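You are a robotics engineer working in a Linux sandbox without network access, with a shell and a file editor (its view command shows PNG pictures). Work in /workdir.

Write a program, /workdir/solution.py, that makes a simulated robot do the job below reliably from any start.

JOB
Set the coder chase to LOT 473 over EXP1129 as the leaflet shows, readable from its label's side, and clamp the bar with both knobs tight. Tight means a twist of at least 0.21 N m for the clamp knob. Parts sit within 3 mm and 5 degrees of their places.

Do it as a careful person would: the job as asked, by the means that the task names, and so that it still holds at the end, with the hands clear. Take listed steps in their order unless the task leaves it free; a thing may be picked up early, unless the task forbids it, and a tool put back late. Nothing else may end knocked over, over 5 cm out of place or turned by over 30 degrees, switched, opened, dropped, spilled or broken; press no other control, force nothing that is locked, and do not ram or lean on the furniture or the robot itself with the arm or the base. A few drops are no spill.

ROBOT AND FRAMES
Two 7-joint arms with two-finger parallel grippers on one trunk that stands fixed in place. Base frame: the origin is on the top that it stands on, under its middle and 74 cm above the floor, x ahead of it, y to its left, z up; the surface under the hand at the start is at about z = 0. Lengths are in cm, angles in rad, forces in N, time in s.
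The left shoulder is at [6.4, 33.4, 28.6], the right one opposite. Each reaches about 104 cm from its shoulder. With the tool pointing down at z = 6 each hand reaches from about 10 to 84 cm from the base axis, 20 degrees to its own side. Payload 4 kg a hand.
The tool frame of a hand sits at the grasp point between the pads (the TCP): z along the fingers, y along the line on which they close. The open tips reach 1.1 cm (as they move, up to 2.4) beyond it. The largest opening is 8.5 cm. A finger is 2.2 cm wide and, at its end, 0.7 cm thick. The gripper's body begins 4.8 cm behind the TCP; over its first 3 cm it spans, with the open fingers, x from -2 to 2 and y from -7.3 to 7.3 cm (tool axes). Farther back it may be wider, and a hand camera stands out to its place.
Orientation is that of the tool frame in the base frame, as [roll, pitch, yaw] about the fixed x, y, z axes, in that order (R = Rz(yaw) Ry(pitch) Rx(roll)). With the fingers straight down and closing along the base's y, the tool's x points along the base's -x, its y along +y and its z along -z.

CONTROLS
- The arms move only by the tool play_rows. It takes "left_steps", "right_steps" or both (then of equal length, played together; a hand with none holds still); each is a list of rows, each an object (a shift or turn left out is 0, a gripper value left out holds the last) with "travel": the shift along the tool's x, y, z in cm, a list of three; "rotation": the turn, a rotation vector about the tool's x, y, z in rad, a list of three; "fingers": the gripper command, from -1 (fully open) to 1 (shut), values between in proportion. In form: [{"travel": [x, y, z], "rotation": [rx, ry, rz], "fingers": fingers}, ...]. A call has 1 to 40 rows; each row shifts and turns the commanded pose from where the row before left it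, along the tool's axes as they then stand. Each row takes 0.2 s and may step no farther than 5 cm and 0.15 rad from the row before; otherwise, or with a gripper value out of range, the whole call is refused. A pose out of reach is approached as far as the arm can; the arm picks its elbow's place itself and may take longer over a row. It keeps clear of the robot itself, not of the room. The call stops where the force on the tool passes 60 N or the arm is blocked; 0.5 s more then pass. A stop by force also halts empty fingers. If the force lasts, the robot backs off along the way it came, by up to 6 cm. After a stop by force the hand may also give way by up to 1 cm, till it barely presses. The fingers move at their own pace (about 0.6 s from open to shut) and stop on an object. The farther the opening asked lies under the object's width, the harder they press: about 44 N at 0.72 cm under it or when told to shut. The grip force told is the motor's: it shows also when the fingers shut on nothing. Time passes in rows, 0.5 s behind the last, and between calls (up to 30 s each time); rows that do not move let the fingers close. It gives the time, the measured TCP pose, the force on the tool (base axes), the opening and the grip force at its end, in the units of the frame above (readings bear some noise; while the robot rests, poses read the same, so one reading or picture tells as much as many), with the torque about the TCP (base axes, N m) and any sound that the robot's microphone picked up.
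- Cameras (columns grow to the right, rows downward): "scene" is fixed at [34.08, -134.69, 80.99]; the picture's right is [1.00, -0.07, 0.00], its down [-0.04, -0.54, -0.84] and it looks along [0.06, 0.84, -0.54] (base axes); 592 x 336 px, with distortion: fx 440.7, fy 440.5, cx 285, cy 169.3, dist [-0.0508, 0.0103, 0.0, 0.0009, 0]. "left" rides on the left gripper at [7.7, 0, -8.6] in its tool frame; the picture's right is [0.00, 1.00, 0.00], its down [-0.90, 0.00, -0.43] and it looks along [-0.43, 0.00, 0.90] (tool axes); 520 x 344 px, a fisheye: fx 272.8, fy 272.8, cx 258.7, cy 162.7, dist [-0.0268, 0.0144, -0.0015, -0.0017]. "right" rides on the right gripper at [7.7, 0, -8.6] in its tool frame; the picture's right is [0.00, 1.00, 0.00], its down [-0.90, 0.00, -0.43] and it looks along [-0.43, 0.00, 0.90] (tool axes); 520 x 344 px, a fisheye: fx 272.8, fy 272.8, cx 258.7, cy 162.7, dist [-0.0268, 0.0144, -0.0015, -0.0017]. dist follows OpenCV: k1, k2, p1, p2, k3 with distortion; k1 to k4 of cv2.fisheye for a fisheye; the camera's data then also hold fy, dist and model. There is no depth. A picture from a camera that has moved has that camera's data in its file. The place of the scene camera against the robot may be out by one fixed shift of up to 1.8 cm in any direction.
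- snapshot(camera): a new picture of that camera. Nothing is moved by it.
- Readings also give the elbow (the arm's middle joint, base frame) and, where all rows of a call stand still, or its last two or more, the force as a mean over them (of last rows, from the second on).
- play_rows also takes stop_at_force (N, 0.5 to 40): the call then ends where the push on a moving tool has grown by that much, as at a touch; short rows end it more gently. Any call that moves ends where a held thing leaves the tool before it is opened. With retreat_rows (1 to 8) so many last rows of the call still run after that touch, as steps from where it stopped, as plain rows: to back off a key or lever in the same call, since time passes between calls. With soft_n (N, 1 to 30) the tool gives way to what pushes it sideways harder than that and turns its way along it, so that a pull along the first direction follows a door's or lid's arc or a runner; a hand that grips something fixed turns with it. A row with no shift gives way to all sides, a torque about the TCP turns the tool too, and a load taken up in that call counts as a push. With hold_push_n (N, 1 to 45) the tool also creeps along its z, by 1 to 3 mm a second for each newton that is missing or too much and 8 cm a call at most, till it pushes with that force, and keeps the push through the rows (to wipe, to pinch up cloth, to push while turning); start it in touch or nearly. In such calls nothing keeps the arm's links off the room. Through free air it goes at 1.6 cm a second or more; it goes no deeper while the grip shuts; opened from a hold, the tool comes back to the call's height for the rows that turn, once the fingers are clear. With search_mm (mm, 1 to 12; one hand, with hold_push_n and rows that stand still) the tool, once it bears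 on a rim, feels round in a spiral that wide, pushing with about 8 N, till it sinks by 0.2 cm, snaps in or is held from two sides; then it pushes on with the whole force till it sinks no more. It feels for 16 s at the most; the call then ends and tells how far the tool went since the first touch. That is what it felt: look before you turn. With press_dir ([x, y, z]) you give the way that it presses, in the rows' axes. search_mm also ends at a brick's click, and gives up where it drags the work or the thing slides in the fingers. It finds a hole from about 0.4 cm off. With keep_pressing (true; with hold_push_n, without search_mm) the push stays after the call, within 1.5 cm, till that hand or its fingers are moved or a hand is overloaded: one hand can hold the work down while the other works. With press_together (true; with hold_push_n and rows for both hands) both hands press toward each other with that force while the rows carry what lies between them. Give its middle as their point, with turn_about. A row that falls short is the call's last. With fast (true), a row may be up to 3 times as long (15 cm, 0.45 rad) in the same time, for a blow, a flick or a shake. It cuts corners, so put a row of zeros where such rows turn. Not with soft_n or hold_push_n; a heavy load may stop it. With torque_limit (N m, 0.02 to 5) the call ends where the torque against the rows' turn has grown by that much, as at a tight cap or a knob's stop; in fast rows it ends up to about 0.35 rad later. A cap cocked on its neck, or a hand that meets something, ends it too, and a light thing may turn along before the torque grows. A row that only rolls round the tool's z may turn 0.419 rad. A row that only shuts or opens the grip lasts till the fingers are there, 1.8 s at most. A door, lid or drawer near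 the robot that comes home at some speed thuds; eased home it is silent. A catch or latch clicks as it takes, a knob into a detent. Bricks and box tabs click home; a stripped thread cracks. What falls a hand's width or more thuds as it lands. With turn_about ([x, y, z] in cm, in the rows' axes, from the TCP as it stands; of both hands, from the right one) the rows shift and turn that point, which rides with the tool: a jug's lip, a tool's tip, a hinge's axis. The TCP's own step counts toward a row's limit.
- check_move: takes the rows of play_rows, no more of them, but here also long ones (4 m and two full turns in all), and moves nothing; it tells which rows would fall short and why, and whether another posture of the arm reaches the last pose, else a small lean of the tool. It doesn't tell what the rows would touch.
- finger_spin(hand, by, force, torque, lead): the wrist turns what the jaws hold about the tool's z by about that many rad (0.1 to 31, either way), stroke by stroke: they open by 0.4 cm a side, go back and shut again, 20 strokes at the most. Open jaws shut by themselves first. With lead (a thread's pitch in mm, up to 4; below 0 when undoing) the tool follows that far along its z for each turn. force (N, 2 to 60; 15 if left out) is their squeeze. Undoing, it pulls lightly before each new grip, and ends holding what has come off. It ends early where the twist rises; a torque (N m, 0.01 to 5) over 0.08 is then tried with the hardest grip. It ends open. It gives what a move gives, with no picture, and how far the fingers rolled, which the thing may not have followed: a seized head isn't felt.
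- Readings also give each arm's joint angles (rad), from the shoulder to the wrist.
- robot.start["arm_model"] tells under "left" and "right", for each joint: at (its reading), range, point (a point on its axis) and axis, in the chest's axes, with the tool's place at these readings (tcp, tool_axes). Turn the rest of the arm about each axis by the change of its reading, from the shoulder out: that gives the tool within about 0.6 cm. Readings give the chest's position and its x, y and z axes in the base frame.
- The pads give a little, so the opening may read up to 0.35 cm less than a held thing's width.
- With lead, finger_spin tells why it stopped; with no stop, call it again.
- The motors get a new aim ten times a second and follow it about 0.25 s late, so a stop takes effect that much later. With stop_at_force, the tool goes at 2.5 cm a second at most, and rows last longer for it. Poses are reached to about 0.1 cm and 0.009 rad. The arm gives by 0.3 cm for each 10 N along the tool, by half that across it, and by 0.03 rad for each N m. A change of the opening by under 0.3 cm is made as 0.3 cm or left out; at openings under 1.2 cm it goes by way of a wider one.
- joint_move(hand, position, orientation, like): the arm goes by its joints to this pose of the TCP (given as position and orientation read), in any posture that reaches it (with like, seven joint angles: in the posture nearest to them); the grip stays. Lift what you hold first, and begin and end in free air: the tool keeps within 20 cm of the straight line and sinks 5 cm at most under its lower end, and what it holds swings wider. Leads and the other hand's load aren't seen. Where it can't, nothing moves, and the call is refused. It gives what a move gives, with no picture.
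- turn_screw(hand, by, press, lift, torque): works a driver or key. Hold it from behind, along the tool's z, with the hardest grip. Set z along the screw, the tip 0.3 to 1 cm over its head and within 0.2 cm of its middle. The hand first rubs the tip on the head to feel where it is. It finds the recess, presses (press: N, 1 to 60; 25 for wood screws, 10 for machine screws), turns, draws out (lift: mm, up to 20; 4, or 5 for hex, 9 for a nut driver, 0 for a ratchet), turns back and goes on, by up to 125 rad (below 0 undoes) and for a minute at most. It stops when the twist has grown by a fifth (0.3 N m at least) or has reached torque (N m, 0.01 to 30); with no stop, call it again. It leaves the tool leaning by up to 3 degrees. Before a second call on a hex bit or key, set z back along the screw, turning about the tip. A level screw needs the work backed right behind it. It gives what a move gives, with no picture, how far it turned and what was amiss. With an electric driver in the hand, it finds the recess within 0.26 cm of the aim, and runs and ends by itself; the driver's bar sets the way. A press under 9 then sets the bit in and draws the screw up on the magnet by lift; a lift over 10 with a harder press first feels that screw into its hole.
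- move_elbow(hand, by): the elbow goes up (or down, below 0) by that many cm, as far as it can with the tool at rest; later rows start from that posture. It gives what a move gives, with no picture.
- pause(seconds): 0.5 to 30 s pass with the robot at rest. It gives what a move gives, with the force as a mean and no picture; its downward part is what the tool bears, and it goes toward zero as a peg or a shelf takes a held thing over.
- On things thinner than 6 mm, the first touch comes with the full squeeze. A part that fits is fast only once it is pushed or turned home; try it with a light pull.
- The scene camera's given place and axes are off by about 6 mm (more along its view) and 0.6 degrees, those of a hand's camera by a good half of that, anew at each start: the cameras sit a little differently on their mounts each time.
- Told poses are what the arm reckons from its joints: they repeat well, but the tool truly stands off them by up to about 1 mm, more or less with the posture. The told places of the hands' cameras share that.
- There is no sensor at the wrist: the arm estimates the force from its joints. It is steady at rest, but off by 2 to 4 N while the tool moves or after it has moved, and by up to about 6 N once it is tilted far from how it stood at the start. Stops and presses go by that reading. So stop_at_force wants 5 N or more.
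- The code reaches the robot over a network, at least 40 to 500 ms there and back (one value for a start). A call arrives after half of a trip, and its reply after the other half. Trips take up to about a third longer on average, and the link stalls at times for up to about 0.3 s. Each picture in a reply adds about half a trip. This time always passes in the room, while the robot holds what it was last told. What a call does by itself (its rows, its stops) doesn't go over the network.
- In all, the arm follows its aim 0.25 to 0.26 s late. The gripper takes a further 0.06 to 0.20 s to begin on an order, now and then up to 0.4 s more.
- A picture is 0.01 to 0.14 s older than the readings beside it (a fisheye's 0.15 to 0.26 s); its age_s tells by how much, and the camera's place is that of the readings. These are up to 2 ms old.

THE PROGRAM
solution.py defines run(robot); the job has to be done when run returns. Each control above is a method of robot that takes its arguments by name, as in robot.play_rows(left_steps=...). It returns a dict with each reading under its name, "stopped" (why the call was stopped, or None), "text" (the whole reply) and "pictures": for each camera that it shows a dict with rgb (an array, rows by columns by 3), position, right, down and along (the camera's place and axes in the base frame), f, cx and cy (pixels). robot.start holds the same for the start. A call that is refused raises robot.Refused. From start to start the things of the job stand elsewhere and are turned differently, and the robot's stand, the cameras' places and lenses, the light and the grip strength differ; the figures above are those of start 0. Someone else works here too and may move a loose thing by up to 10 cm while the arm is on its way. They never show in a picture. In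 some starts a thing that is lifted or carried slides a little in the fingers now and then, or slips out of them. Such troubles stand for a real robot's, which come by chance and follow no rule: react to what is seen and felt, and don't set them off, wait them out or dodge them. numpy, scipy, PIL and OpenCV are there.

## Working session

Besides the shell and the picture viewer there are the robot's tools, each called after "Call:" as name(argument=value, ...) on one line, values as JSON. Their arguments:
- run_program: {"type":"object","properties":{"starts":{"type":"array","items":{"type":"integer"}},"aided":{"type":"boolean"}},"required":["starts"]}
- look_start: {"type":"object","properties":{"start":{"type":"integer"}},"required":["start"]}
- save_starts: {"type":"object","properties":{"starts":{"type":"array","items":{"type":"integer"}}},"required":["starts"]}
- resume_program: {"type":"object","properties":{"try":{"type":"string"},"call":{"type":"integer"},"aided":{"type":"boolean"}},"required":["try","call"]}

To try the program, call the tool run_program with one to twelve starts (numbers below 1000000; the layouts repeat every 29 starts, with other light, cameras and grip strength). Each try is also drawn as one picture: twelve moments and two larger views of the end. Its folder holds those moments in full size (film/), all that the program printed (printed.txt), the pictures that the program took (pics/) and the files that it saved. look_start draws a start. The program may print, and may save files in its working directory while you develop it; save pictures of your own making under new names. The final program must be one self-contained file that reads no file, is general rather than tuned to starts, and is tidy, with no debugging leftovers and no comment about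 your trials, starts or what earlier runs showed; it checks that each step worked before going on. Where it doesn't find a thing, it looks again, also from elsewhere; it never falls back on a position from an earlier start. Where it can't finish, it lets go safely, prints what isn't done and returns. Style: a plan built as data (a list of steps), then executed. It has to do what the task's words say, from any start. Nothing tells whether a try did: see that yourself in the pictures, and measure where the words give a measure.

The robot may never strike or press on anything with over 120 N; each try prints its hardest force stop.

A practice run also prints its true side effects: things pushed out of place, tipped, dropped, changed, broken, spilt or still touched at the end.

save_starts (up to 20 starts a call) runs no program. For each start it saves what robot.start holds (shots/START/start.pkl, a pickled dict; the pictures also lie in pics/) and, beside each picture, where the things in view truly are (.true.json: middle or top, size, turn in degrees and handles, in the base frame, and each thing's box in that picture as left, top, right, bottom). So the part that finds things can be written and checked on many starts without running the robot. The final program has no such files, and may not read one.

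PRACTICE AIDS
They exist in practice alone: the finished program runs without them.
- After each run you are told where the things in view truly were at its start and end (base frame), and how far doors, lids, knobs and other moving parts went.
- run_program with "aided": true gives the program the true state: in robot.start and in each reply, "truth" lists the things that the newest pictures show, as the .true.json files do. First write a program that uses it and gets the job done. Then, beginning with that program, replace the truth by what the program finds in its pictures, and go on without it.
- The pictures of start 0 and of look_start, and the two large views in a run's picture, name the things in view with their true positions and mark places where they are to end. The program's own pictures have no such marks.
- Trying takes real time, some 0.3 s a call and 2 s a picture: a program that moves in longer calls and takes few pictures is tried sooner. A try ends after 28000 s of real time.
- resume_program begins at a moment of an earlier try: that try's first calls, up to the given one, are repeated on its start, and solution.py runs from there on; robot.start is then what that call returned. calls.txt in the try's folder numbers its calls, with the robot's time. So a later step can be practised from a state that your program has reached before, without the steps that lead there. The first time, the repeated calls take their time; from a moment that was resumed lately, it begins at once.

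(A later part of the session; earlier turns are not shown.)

View /workdir/tmp/s0_scene.png

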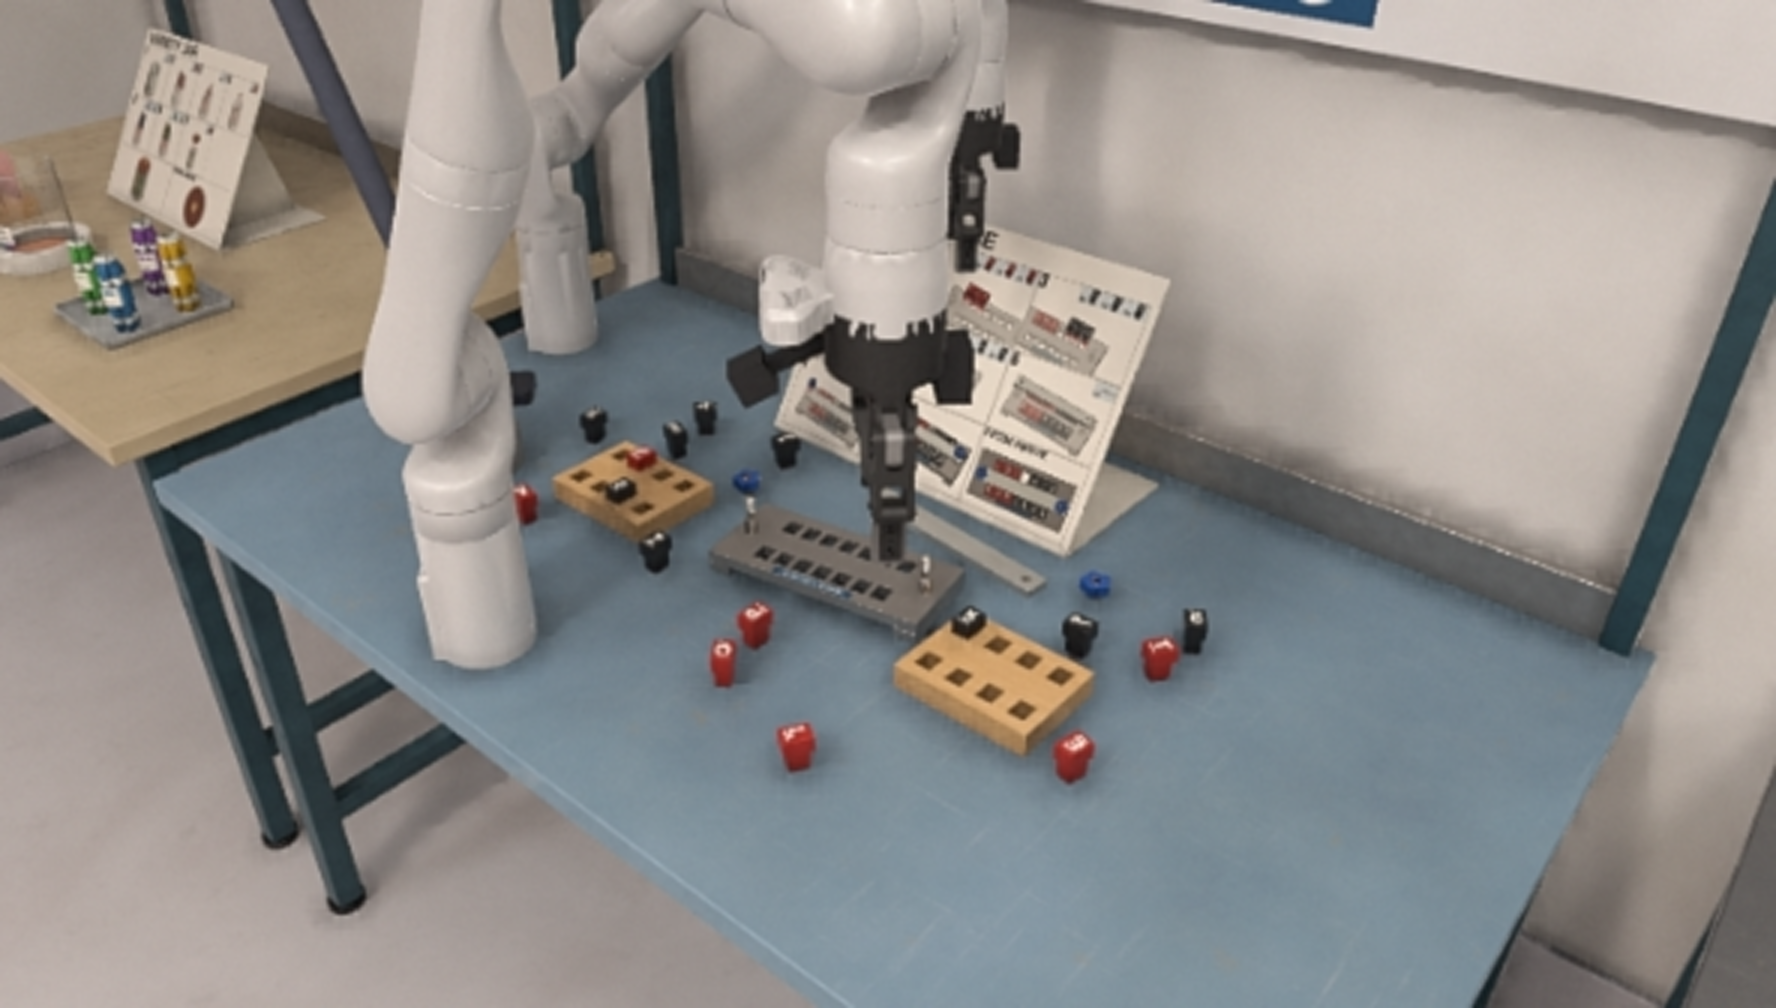

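View /workdir/tmp/s0_left.png

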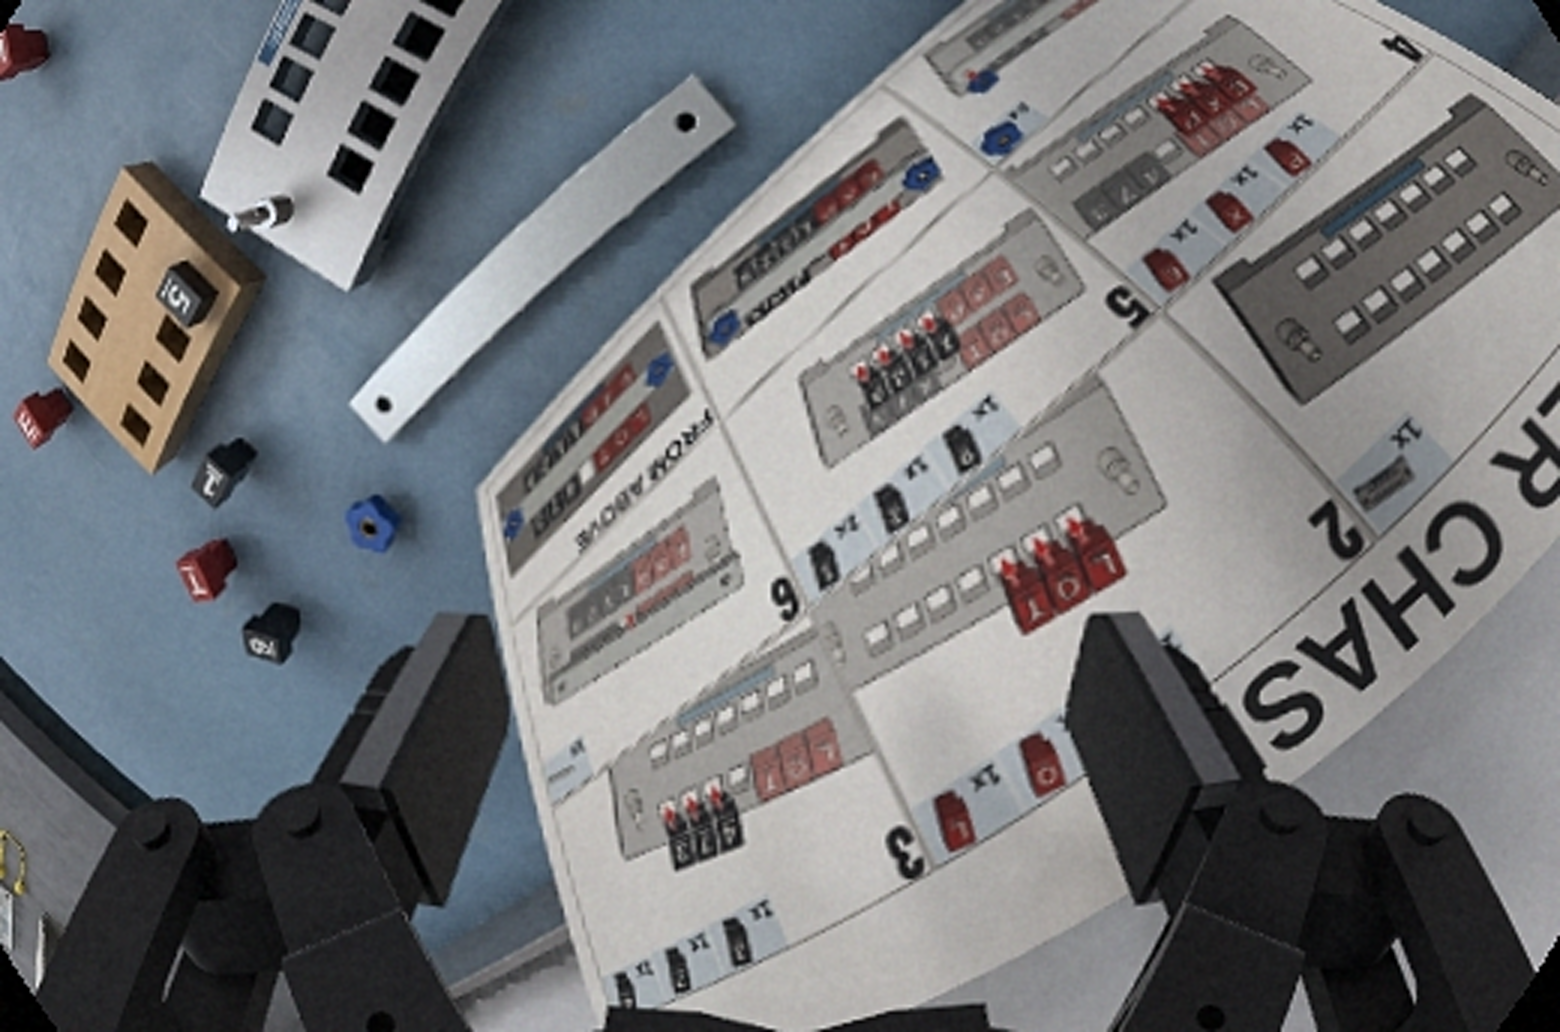

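View /workdir/tmp/s0_right.png

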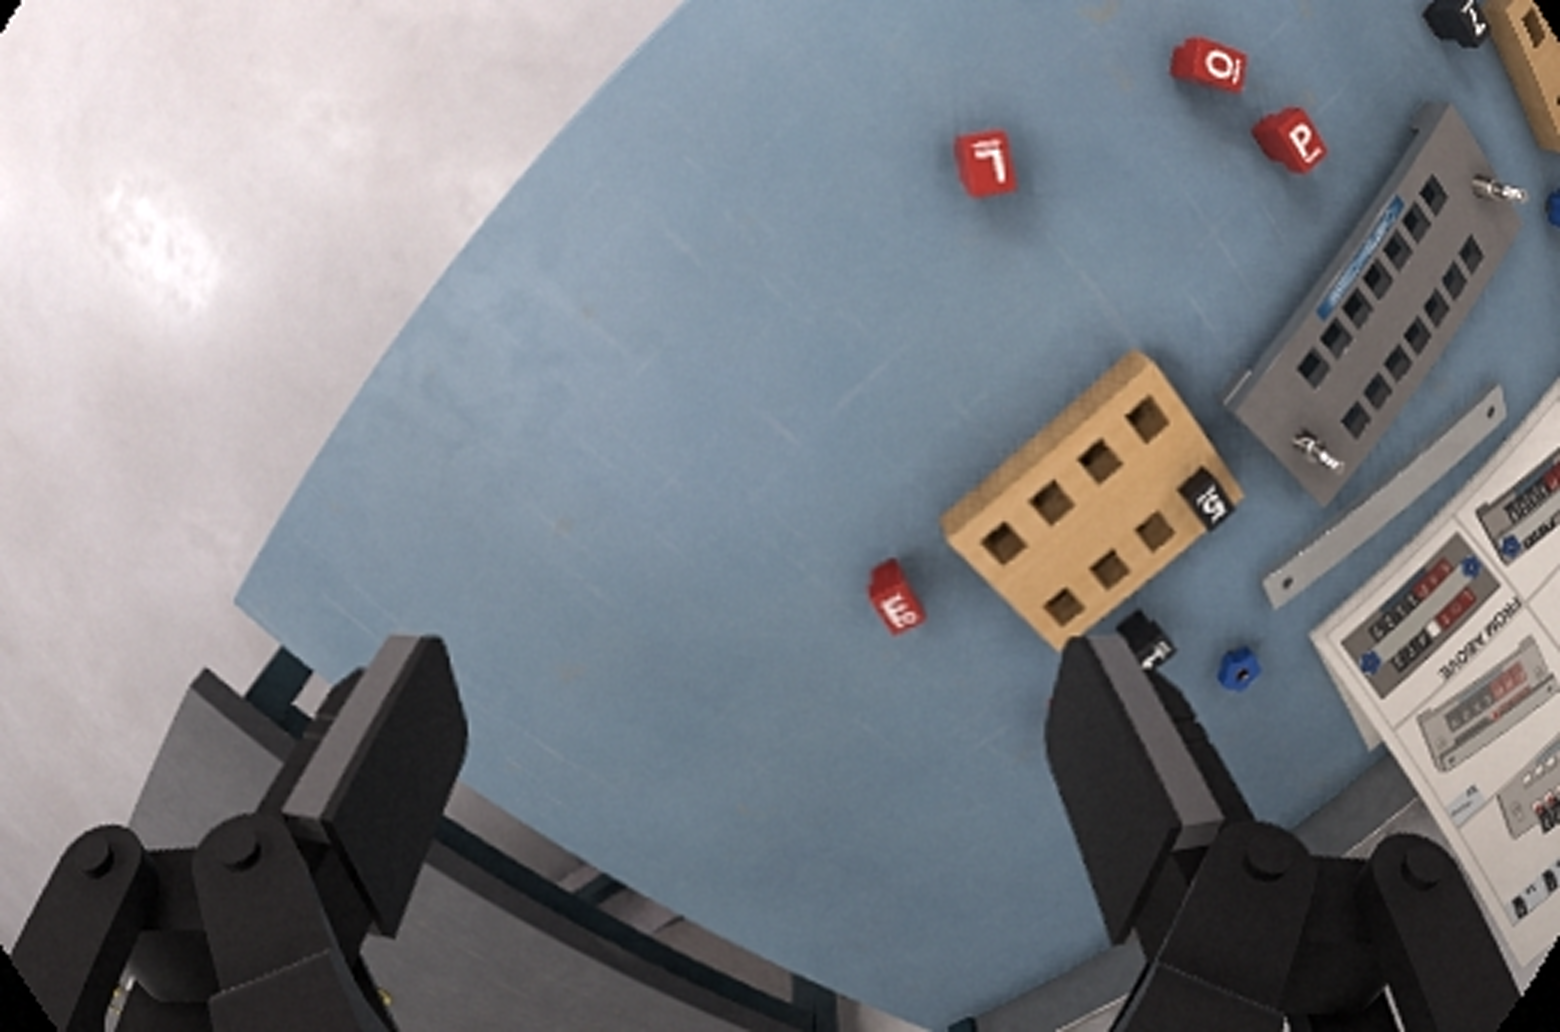

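```bash
cd /workdir; python3 -c "
import cv2, numpy as np
for g in range(0,29,6):
    ims=[]
    for s in range(g,g+6):
        im=cv2.imread(f'shots/{s}/pics/000_scene.png') if s<29 else np.zeros((336,592,3),np.uint8)
        im=cv2.resize(im,(888,504),interpolation=cv2.INTER_CUBIC)
        cv2.putText(im,str(s),(5,30),0,1,(0,255,255),2)
        ims.append(im)
    cv2.imwrite(f'tmp/m{g}.png', np.vstack([np.hstack(ims[i:i+2]) for i in (0,2,4)]))
"
python3 -c "
import json,pickle
for s in range(29):
    T={}
    for c in ['scene','right','left']:
        d=json.load(open(f'/workdir/shots/{s}/pics/000_{c}.true.json'))
        for t in d['things']:
            T[(t['name'],tuple(t['centre']))]=t
    st=pickle.load(open(f'/workdir/shots/{s}/start.pkl','rb'))
    print(s,len(T),st['left_position'],st['right_position'], st['chest position'], [ (k,v['rgb'].shape,v['f']) for k,v in st['pictures'].items()])
    print('   ', '; '.join(f\"{t['name'].replace(' type block','').replace('letter ','')} {t['centre'][0]},{t['centre'][1]},{t['yaw']:.0f}\" for t in T.values()))
"
```

```text
0 16 [53.68, -8.06, 28.71] [40.89, -62.07, 32.11] [-0.01, 0.01, 28.58] [('scene', (336, 592, 3), 440.7), ('right', (344, 520, 3), 272.8), ('left', (344, 520, 3), 272.8)]
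    coder chase 39.8,-25.9,-35; l 34.9,-52.3,-76; o 28.7,-40.8,172; t 68.4,-43.1,-80; four 26.1,5.5,92; seven 21.6,-22.5,-40; three 12.9,4.6,145; e 57.8,-55.3,121; x 6.9,-12.4,-141; p 31.7,-35.5,134; one 35.5,-2.9,113; one 61.9,-39.2,-135; two 22.8,0.3,-155; nine 72.8,-39.3,168; clamp bar 52.6,-20.2,-52; clamp knob 31.0,-8.1,175
1 16 [53.77, 7.48, 29.17] [46.63, -27.97, 35.47] [-0.0, 0.01, 28.59] [('scene', (336, 592, 3), 440.7), ('right', (344, 520, 3), 272.8), ('left', (344, 520, 3), 272.8)]
    coder chase 21.5,1.0,-90; l 36.4,-12.1,-36; o 7.7,6.2,-155; t 19.5,-37.6,-172; four 31.8,23.7,1; seven 9.5,-15.7,-140; three 40.4,26.8,-175; e 10.5,-25.1,154; x 0.5,17.4,-37; p 35.0,-32.9,152; one 32.7,37.0,-81; one 29.2,-35.5,51; two 8.3,22.2,-65; nine 1.3,-24.5,96; clamp bar 34.6,6.9,-83; clamp knob 11.5,-6.6,-76
2 16 [36.95, -7.02, 35.86] [40.7, -47.7, 29.6] [0.0, 0.0, 28.59] [('scene', (336, 592, 3), 375.1), ('right', (344, 520, 3), 272.8), ('left', (344, 520, 3), 272.8)]
    coder chase 38.7,-26.4,-54; l 66.8,-39.7,143; o 57.2,-21.6,-26; t 40.9,-48.6,-77; four 24.8,-33.5,18; seven 35.2,-39.3,176; three 5.7,-19.2,28; e 63.3,-36.4,-44; x 20.4,-38.6,-51; p 64.6,-28.1,-110; one 48.3,-11.7,-50; one 49.8,-55.5,151; two 26.2,0.1,-161; nine 37.6,-58.9,-66; clamp bar 46.9,-19.0,-46; clamp knob 38.2,-4.9,-69
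3 16 [37.57, -0.05, 35.36] [41.09, -44.65, 30.58] [-0.0, 0.0, 28.59] [('scene', (336, 592, 3), 440.7), ('right', (344, 520, 3), 272.8), ('left', (344, 520, 3), 272.8)]
    coder chase 35.7,-26.5,-45; l 66.5,-45.2,-151; o 33.5,-2.2,-105; t 24.8,-42.5,47; four 18.7,-25.3,-152; seven 34.4,-52.9,-31; three 27.0,-2.6,11; e 70.7,-39.1,98; x 24.2,1.7,87; p 55.4,-56.2,-119; one 35.8,7.4,164; one 33.8,-45.5,-143; two 15.2,4.7,54; nine 59.2,-37.3,-115; clamp bar 50.3,-23.7,121; clamp knob 40.2,-11.2,94
4 16 [53.61, -8.76, 25.85] [44.08, -46.1, 25.85] [0.0, 0.01, 28.59] [('scene', (336, 592, 3), 440.7), ('right', (344, 520, 3), 272.8), ('left', (344, 520, 3), 272.8)]
    coder chase 36.1,-27.8,-54; l 47.6,-61.3,73; o 27.0,-6.7,68; t 56.3,-55.4,-147; four 4.4,-23.2,65; seven 40.3,-47.6,-96; three 32.0,7.7,-67; e 43.5,-54.9,83; x 6.7,-14.1,-54; p 55.3,-30.3,12; one 27.1,2.9,-167; one 71.4,-48.8,-29; two 44.9,-13.9,-46; nine 25.8,-36.4,-112; clamp bar 42.2,-18.5,-47; clamp knob 19.4,5.7,-44
5 16 [37.18, -5.7, 34.06] [47.5, -50.07, 28.83] [-0.01, -0.01, 28.55] [('scene', (336, 592, 3), 432.2), ('right', (344, 520, 3), 272.8), ('left', (344, 520, 3), 272.8)]
    coder chase 28.8,-31.7,-12; l 58.6,-38.1,-23; o 31.4,5.8,-39; t 39.7,-47.9,-151; four 41.3,-11.3,-47; seven 28.9,-56.5,-42; three 8.9,-24.1,139; e 59.2,-56.5,-16; x 13.1,2.4,-164; p 71.6,-42.3,30; one 33.7,-14.4,-54; one 71.9,-35.3,-114; two 32.6,-6.4,-141; nine 43.5,-40.1,91; clamp bar 51.4,-23.9,-28; clamp knob 24.6,5.1,-85
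6 16 [37.12, -5.83, 34.32] [45.48, -47.86, 30.57] [-0.01, -0.01, 28.58] [('scene', (336, 592, 3), 351.6), ('right', (344, 520, 3), 272.8), ('left', (344, 520, 3), 272.8)]
    coder chase 35.7,-26.5,-45; l 39.9,-8.7,-1; o 6.3,-13.5,41; t 51.0,-17.4,15; four 11.1,5.2,116; seven 62.5,-28.8,111; three 21.5,-27.4,132; e 71.8,-46.3,33; x 20.7,1.0,-123; p 60.6,-39.8,4; one 27.0,-0.5,7; one 33.3,-53.5,31; two 56.6,-27.1,168; nine 40.1,-42.5,-154; clamp bar 40.6,-19.0,136; clamp knob 25.8,-35.4,-16
7 16 [54.11, -4.82, 28.34] [42.76, -45.84, 34.65] [0.0, 0.02, 28.58] [('scene', (336, 592, 3), 379.4), ('right', (344, 520, 3), 272.8), ('left', (344, 520, 3), 272.8)]
    coder chase 36.3,-26.7,-46; l 25.8,-36.0,159; o 31.4,-40.9,67; t 36.7,-42.3,-57; four 23.5,2.6,142; seven 59.4,-28.9,91; three 9.7,1.0,-146; e 39.1,-53.5,153; x 6.5,-11.2,-53; p 28.8,-49.2,88; one 27.9,-1.1,176; one 51.8,-64.2,-103; two 58.0,-21.0,145; nine 63.1,-53.1,-80; clamp bar 44.7,-20.7,-46; clamp knob 41.5,-8.8,-15
8 16 [37.29, -4.49, 25.44] [45.54, -54.85, 34.78] [-0.01, -0.0, 28.56] [('scene', (336, 592, 3), 440.7), ('right', (344, 520, 3), 272.8), ('left', (344, 520, 3), 272.8)]
    coder chase 35.7,-26.5,-45; l 58.8,-53.6,-57; o 9.4,-2.3,-176; t 36.2,-52.3,114; four 19.1,5.5,-49; seven 39.1,-42.7,29; three 38.8,-16.4,27; e 32.6,-39.8,-10; x 33.9,-11.2,-157; p 45.8,-16.6,-124; one 38.6,-5.5,170; one 46.2,-24.7,17; two 37.2,2.1,-152; nine 46.9,-51.6,155; clamp bar 58.5,-26.5,-54; clamp knob 6.8,-20.2,-44
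9 16 [48.5, 53.31, 29.87] [37.65, 0.27, 34.66] [0.0, 0.01, 28.58] [('scene', (336, 592, 3), 440.7), ('right', (344, 520, 3), 272.8), ('left', (344, 520, 3), 272.8)]
    coder chase 21.2,3.7,-91; l 7.0,-22.2,-51; o 12.0,25.1,123; t 7.5,4.1,176; four 22.5,20.0,-65; seven 32.1,-14.2,105; three 33.9,34.2,138; e 7.6,-16.2,92; x 29.5,19.4,-177; p 39.8,-13.1,-149; one 14.8,43.6,91; one -0.3,-16.7,-172; two 11.0,15.7,-166; nine 30.5,-33.4,141; clamp bar 35.2,3.4,66; clamp knob 2.6,20.8,18
10 16 [53.96, -6.4, 32.86] [44.48, -47.92, 31.95] [0.01, -0.0, 28.57] [('scene', (336, 592, 3), 440.7), ('right', (344, 520, 3), 272.8), ('left', (344, 520, 3), 272.8)]
    coder chase 31.1,-30.4,167; l 36.6,-50.0,60; o 8.6,-14.8,-63; t 60.2,-24.7,25; four 37.4,-5.1,128; seven 73.8,-26.1,163; three 29.8,-4.8,-95; e 63.7,-32.0,-59; x 25.0,4.7,56; p 40.4,-52.6,143; one 22.4,0.0,-30; one 47.5,-58.1,151; two 33.4,2.6,154; nine 49.3,-28.8,142; clamp bar 40.1,-17.4,-48; clamp knob 52.2,-20.5,-60
11 16 [37.63, -1.85, 27.23] [40.68, -47.71, 32.65] [0.0, -0.01, 28.59] [('scene', (336, 592, 3), 440.7), ('right', (344, 520, 3), 272.8), ('left', (344, 520, 3), 272.8)]
    coder chase 34.2,-25.5,-48; l 24.3,-42.4,-3; o 28.3,5.7,128; t 69.1,-39.3,-106; four 21.7,-31.4,170; seven 38.2,-51.8,48; three 13.7,-17.4,111; e 50.0,-61.8,55; x 38.7,-3.0,98; p 49.2,-54.6,108; one 29.8,-2.8,-89; one 46.2,-22.8,-9; two 24.1,-2.0,124; nine 59.3,-33.1,132; clamp bar 50.6,-17.5,-44; clamp knob 33.2,-7.0,47
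12 16 [50.22, 20.71, 24.8] [48.39, -24.78, 30.09] [-0.0, -0.01, 28.58] [('scene', (336, 592, 3), 440.7), ('right', (344, 520, 3), 272.8), ('left', (344, 520, 3), 272.8)]
    coder chase 20.7,1.2,-91; l 30.2,-21.4,31; o 8.9,22.5,-152; t 32.4,-33.9,176; four 18.9,38.5,108; seven 9.6,11.9,114; three 38.8,20.5,50; e 39.2,-29.9,-105; x 20.5,16.8,129; p 24.7,-36.8,-12; one -2.3,23.4,43; one 33.4,-28.4,12; two 33.6,18.2,155; nine 33.3,-14.8,-18; clamp bar 33.7,0.5,-78; clamp knob 31.0,23.5,74
13 16 [54.27, -1.83, 28.54] [42.53, -62.09, 30.65] [-0.02, 0.0, 28.58] [('scene', (336, 592, 3), 393.9), ('right', (344, 520, 3), 272.8), ('left', (344, 520, 3), 272.8)]
    coder chase 28.3,-24.6,-46; l 22.4,-43.1,-119; o 25.4,-7.7,87; t 25.9,-54.2,91; four 13.2,3.0,15; seven 54.3,-36.0,65; three 4.9,-22.1,-151; e 34.6,-41.5,-13; x -0.9,-25.0,-106; p 54.4,-28.2,-21; one 20.2,-4.5,34; one 27.3,-38.0,41; two 17.4,-33.9,174; nine 47.2,-21.3,24; clamp bar 37.1,-20.1,-42; clamp knob 10.0,-24.7,93
14 16 [37.53, -3.31, 25.78] [45.47, -59.14, 25.49] [0.02, 0.0, 28.58] [('scene', (336, 592, 3), 440.7), ('right', (344, 520, 3), 272.8), ('left', (344, 520, 3), 272.8)]
    coder chase 28.5,-32.7,-105; l 40.7,-45.1,126; o 27.7,-5.2,59; t 67.0,-55.7,-79; four 1.8,-16.7,-91; seven 49.5,-15.5,-30; three 33.4,-1.6,89; e 65.0,-27.6,88; x 10.3,-17.0,5; p 52.5,-60.7,-84; one 31.7,3.8,148; one 54.9,-30.9,-93; two 25.2,9.5,126; nine 32.3,-52.7,-74; clamp bar 43.0,-19.1,135; clamp knob 40.3,-6.3,173
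15 16 [54.31, -0.3, 32.8] [36.48, -48.15, 34.04] [0.0, 0.01, 28.57] [('scene', (336, 592, 3), 440.7), ('right', (344, 520, 3), 272.8), ('left', (344, 520, 3), 272.8)]
    coder chase 35.7,-26.5,-45; l 64.7,-52.5,-32; o 22.8,6.5,145; t 22.6,-33.2,27; four 33.0,-9.0,140; seven 40.3,-58.5,-113; three 24.6,-3.9,165; e 32.2,-35.7,156; x 38.2,-4.2,-29; p 69.5,-30.8,37; one 17.6,1.4,55; one 67.5,-42.3,19; two 7.3,-23.0,-175; nine 46.0,-53.9,145; clamp bar 47.3,-19.8,140; clamp knob 23.6,-27.5,-29
16 16 [39.57, 46.66, 31.86] [37.55, 1.8, 29.23] [0.0, 0.01, 28.57] [('scene', (336, 592, 3), 348.1), ('right', (344, 520, 3), 272.8), ('left', (344, 520, 3), 272.8)]
    coder chase 30.0,27.9,-135; l 22.6,37.7,136; o 24.7,50.3,61; t 1.2,12.6,-162; four 59.9,33.1,-61; seven 11.3,-8.2,119; three 55.9,59.4,-8; e 33.1,7.5,165; x 30.2,43.8,-69; p 31.7,-2.7,-80; one 43.5,62.1,128; one 33.2,18.1,-103; two 46.2,30.8,43; nine 5.6,24.6,-148; clamp bar 47.5,23.7,-141; clamp knob 63.4,39.8,136
17 16 [45.95, -2.62, 35.88] [44.75, -51.21, 33.18] [-0.01, -0.01, 28.58] [('scene', (336, 592, 3), 411.1), ('right', (344, 520, 3), 272.8), ('left', (344, 520, 3), 272.8)]
    coder chase 36.2,-28.5,-56; l 36.3,-58.5,-34; o 8.4,-1.1,-147; t 35.6,-52.2,-113; four 45.6,-13.2,142; seven 46.9,-53.5,114; three 20.2,1.4,-37; e 65.1,-41.0,-7; x 35.1,-3.8,41; p 61.7,-35.0,-71; one 20.9,-36.4,-21; one 54.5,-21.9,53; two 15.5,-27.4,-178; nine 58.0,-38.3,-47; clamp bar 43.6,-20.3,-47; clamp knob 27.7,-1.7,-82
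18 16 [41.71, 61.34, 30.79] [37.22, 5.15, 32.41] [-0.0, 0.01, 28.57] [('scene', (336, 592, 3), 333.9), ('right', (344, 520, 3), 272.8), ('left', (344, 520, 3), 272.8)]
    coder chase 26.9,33.0,51; l -3.5,22.6,162; o 38.6,64.6,-80; t 2.3,14.9,101; four 57.2,55.3,144; seven 21.4,-0.5,-110; three 44.9,19.8,-61; e 22.8,5.1,123; x 53.1,23.6,-146; p 32.9,22.2,-39; one 20.5,51.0,-25; one 35.1,27.2,-145; two 65.9,40.1,-28; nine 12.8,22.0,41; clamp bar 38.8,20.9,-132; clamp knob 51.5,32.8,-50
19 16 [45.32, -7.75, 35.77] [45.96, -61.22, 28.98] [-0.01, -0.01, 28.58] [('scene', (336, 592, 3), 321.7), ('right', (344, 520, 3), 272.8), ('left', (344, 520, 3), 272.8)]
    coder chase 37.1,-23.4,-48; l 36.0,-35.0,55; o 6.0,-12.4,-119; t 67.8,-38.1,-35; four 28.6,0.2,149; seven 49.7,-59.5,-109; three 10.3,3.0,111; e 37.3,-58.0,-90; x 43.6,-9.2,-150; p 60.0,-38.0,-80; one 18.4,-30.7,-134; one 68.7,-27.4,-164; two 9.5,-18.7,154; nine 55.4,-34.7,57; clamp bar 42.6,-16.0,134; clamp knob 56.7,-29.4,-54
20 16 [37.6, -0.03, 35.5] [34.09, -52.53, 35.65] [-0.01, -0.01, 28.57] [('scene', (336, 592, 3), 352.9), ('right', (344, 520, 3), 272.8), ('left', (344, 520, 3), 272.8)]
    coder chase 35.7,-26.5,-45; l 64.1,-39.1,148; o 40.3,-2.8,43; t 29.4,-39.8,175; four 40.3,-9.8,68; seven 59.5,-36.0,-161; three 21.0,4.4,58; e 38.7,-61.5,-15; x 24.8,-30.4,73; p 63.6,-50.8,96; one 29.6,1.1,-28; one 51.8,-25.4,65; two 17.2,-20.7,-109; nine 64.3,-27.0,-56; clamp bar 37.8,-16.0,135; clamp knob 33.4,-3.4,-85
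21 16 [43.16, 61.65, 29.64] [45.02, 9.07, 25.23] [0.0, -0.0, 28.57] [('scene', (336, 592, 3), 440.7), ('right', (344, 520, 3), 272.8), ('left', (344, 520, 3), 272.8)]
    coder chase 33.2,29.0,-133; l 36.0,12.6,-131; o 21.8,54.6,17; t 31.1,6.5,70; four 28.7,45.7,18; seven 11.0,-9.1,-37; three 47.3,23.4,-130; e 7.0,-5.2,97; x 59.5,35.9,-51; p 1.0,17.1,169; one 49.7,63.0,-167; one 27.1,41.4,-134; two 16.7,29.9,135; nine 28.2,2.7,27; clamp bar 37.6,21.0,-134; clamp knob 55.2,55.9,52
22 16 [37.22, -5.29, 25.93] [45.36, -60.06, 25.1] [-0.01, 0.01, 28.59] [('scene', (336, 592, 3), 355.7), ('right', (344, 520, 3), 272.8), ('left', (344, 520, 3), 272.8)]
    coder chase 35.9,-26.6,-47; l 47.7,-57.9,54; o 30.1,7.1,166; t 39.5,-49.4,-37; four 33.9,3.4,35; seven 29.3,-42.5,34; three 28.0,1.2,-141; e 55.1,-19.1,113; x 5.2,-8.3,22; p 59.6,-35.8,-11; one 21.5,-25.3,152; one 26.2,-45.3,-124; two 11.2,-24.3,170; nine 53.8,-33.1,24; clamp bar 43.4,-19.4,-40; clamp knob 8.4,-18.9,-28
23 16 [37.55, -3.06, 35.66] [46.58, -54.3, 27.18] [-0.0, 0.02, 28.57] [('scene', (336, 592, 3), 440.7), ('right', (344, 520, 3), 272.8), ('left', (344, 520, 3), 272.8)]
    coder chase 36.0,-24.6,-43; l 28.9,-52.5,-141; o 33.6,7.2,-101; t 65.9,-45.3,-164; four 29.5,-1.5,52; seven 23.3,-31.7,137; three 42.6,-11.4,59; e 63.8,-32.2,50; x 32.2,-7.0,-34; p 54.0,-32.1,-108; one 20.6,2.3,-151; one 51.5,-17.8,106; two 11.0,-19.7,-84; nine 26.2,-28.3,-135; clamp bar 43.1,-19.1,-45; clamp knob 23.6,-39.0,32
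24 16 [41.45, 35.18, 32.49] [37.52, -2.63, 31.19] [0.01, 0.0, 28.58] [('scene', (336, 592, 3), 398.6), ('right', (344, 520, 3), 272.8), ('left', (344, 520, 3), 272.8)]
    coder chase 13.9,2.6,86; l 28.3,-10.7,14; o 29.8,16.4,35; t 38.2,-21.0,21; four 33.3,35.7,-81; seven 36.0,-30.2,-13; three 12.1,26.1,-109; e 7.7,-14.9,101; x 4.6,16.1,-165; p 12.5,-16.2,-61; one 24.3,7.9,-45; one 30.0,-34.3,27; two 37.7,30.6,-178; nine 1.7,-14.4,-97; clamp bar 36.8,5.4,77; clamp knob 44.7,24.9,-149
25 16 [54.31, -1.19, 32.05] [40.68, -53.85, 31.05] [-0.01, 0.0, 28.58] [('scene', (336, 592, 3), 344.6), ('right', (344, 520, 3), 272.8), ('left', (344, 520, 3), 272.8)]
    coder chase 32.9,-26.1,-45; l 67.3,-40.9,-32; o 27.4,9.4,-57; t 58.0,-59.2,-111; four 20.8,-28.7,163; seven 65.5,-31.7,43; three 34.4,-42.4,175; e 49.9,-15.6,43; x 33.0,-9.0,-145; p 58.2,-26.5,-51; one 27.8,3.5,-129; one 33.1,-51.2,-172; two 3.4,-17.8,-95; nine 68.4,-56.0,5; clamp bar 43.6,-19.6,-45; clamp knob 28.2,-3.4,175
26 16 [54.21, -3.8, 33.27] [46.36, -59.29, 29.0] [0.0, -0.0, 28.58] [('scene', (336, 592, 3), 440.7), ('right', (344, 520, 3), 272.8), ('left', (344, 520, 3), 272.8)]
    coder chase 35.4,-25.6,-44; l 64.0,-39.8,-55; o 29.5,4.8,-146; t 32.5,-41.8,80; four 23.3,11.5,86; seven 23.1,-27.3,-99; three 26.6,1.4,64; e 65.4,-27.1,157; x 8.6,-22.0,45; p 56.6,-61.6,140; one 1.3,-11.2,-93; one 31.5,-56.0,-57; two 29.0,-3.2,-129; nine 65.7,-49.3,-134; clamp bar 43.6,-14.8,115; clamp knob 15.3,-24.2,120
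27 16 [37.32, -4.48, 26.32] [41.16, -45.45, 33.09] [0.01, 0.01, 28.57] [('scene', (336, 592, 3), 411.7), ('right', (344, 520, 3), 272.8), ('left', (344, 520, 3), 272.8)]
    coder chase 36.4,-24.8,-47; l 37.1,-40.4,-44; o -0.4,-14.6,54; t 53.0,-58.4,87; four 40.8,-5.5,66; seven 24.3,-26.0,100; three 29.7,-2.5,158; e 56.8,-25.9,-94; x 28.5,3.6,-148; p 48.0,-15.8,-61; one 6.9,-5.1,-108; one 59.7,-56.3,-51; two 14.3,2.8,-127; nine 28.3,-50.0,169; clamp bar 43.1,-19.1,-45; clamp knob 21.3,2.5,-90
28 16 [42.56, 57.56, 35.04] [45.17, 8.53, 28.08] [-0.01, 0.01, 28.58] [('scene', (336, 592, 3), 415.1), ('right', (344, 520, 3), 272.8), ('left', (344, 520, 3), 272.8)]
    coder chase 28.2,24.6,-136; l 16.2,37.2,36; o 26.1,47.1,-87; t 23.6,34.5,-132; four 55.7,30.3,-11; three 60.4,48.1,176; e 20.8,2.8,95; x 48.1,23.1,144; p 0.1,16.3,-172; one 35.4,45.6,-163; one 44.8,19.4,-126; two 35.9,59.2,52; nine 9.7,-6.3,-15; clamp bar 36.0,19.6,-134; clamp knob 27.4,58.8,147; clamp knob 27.1,-1.2,-127
```

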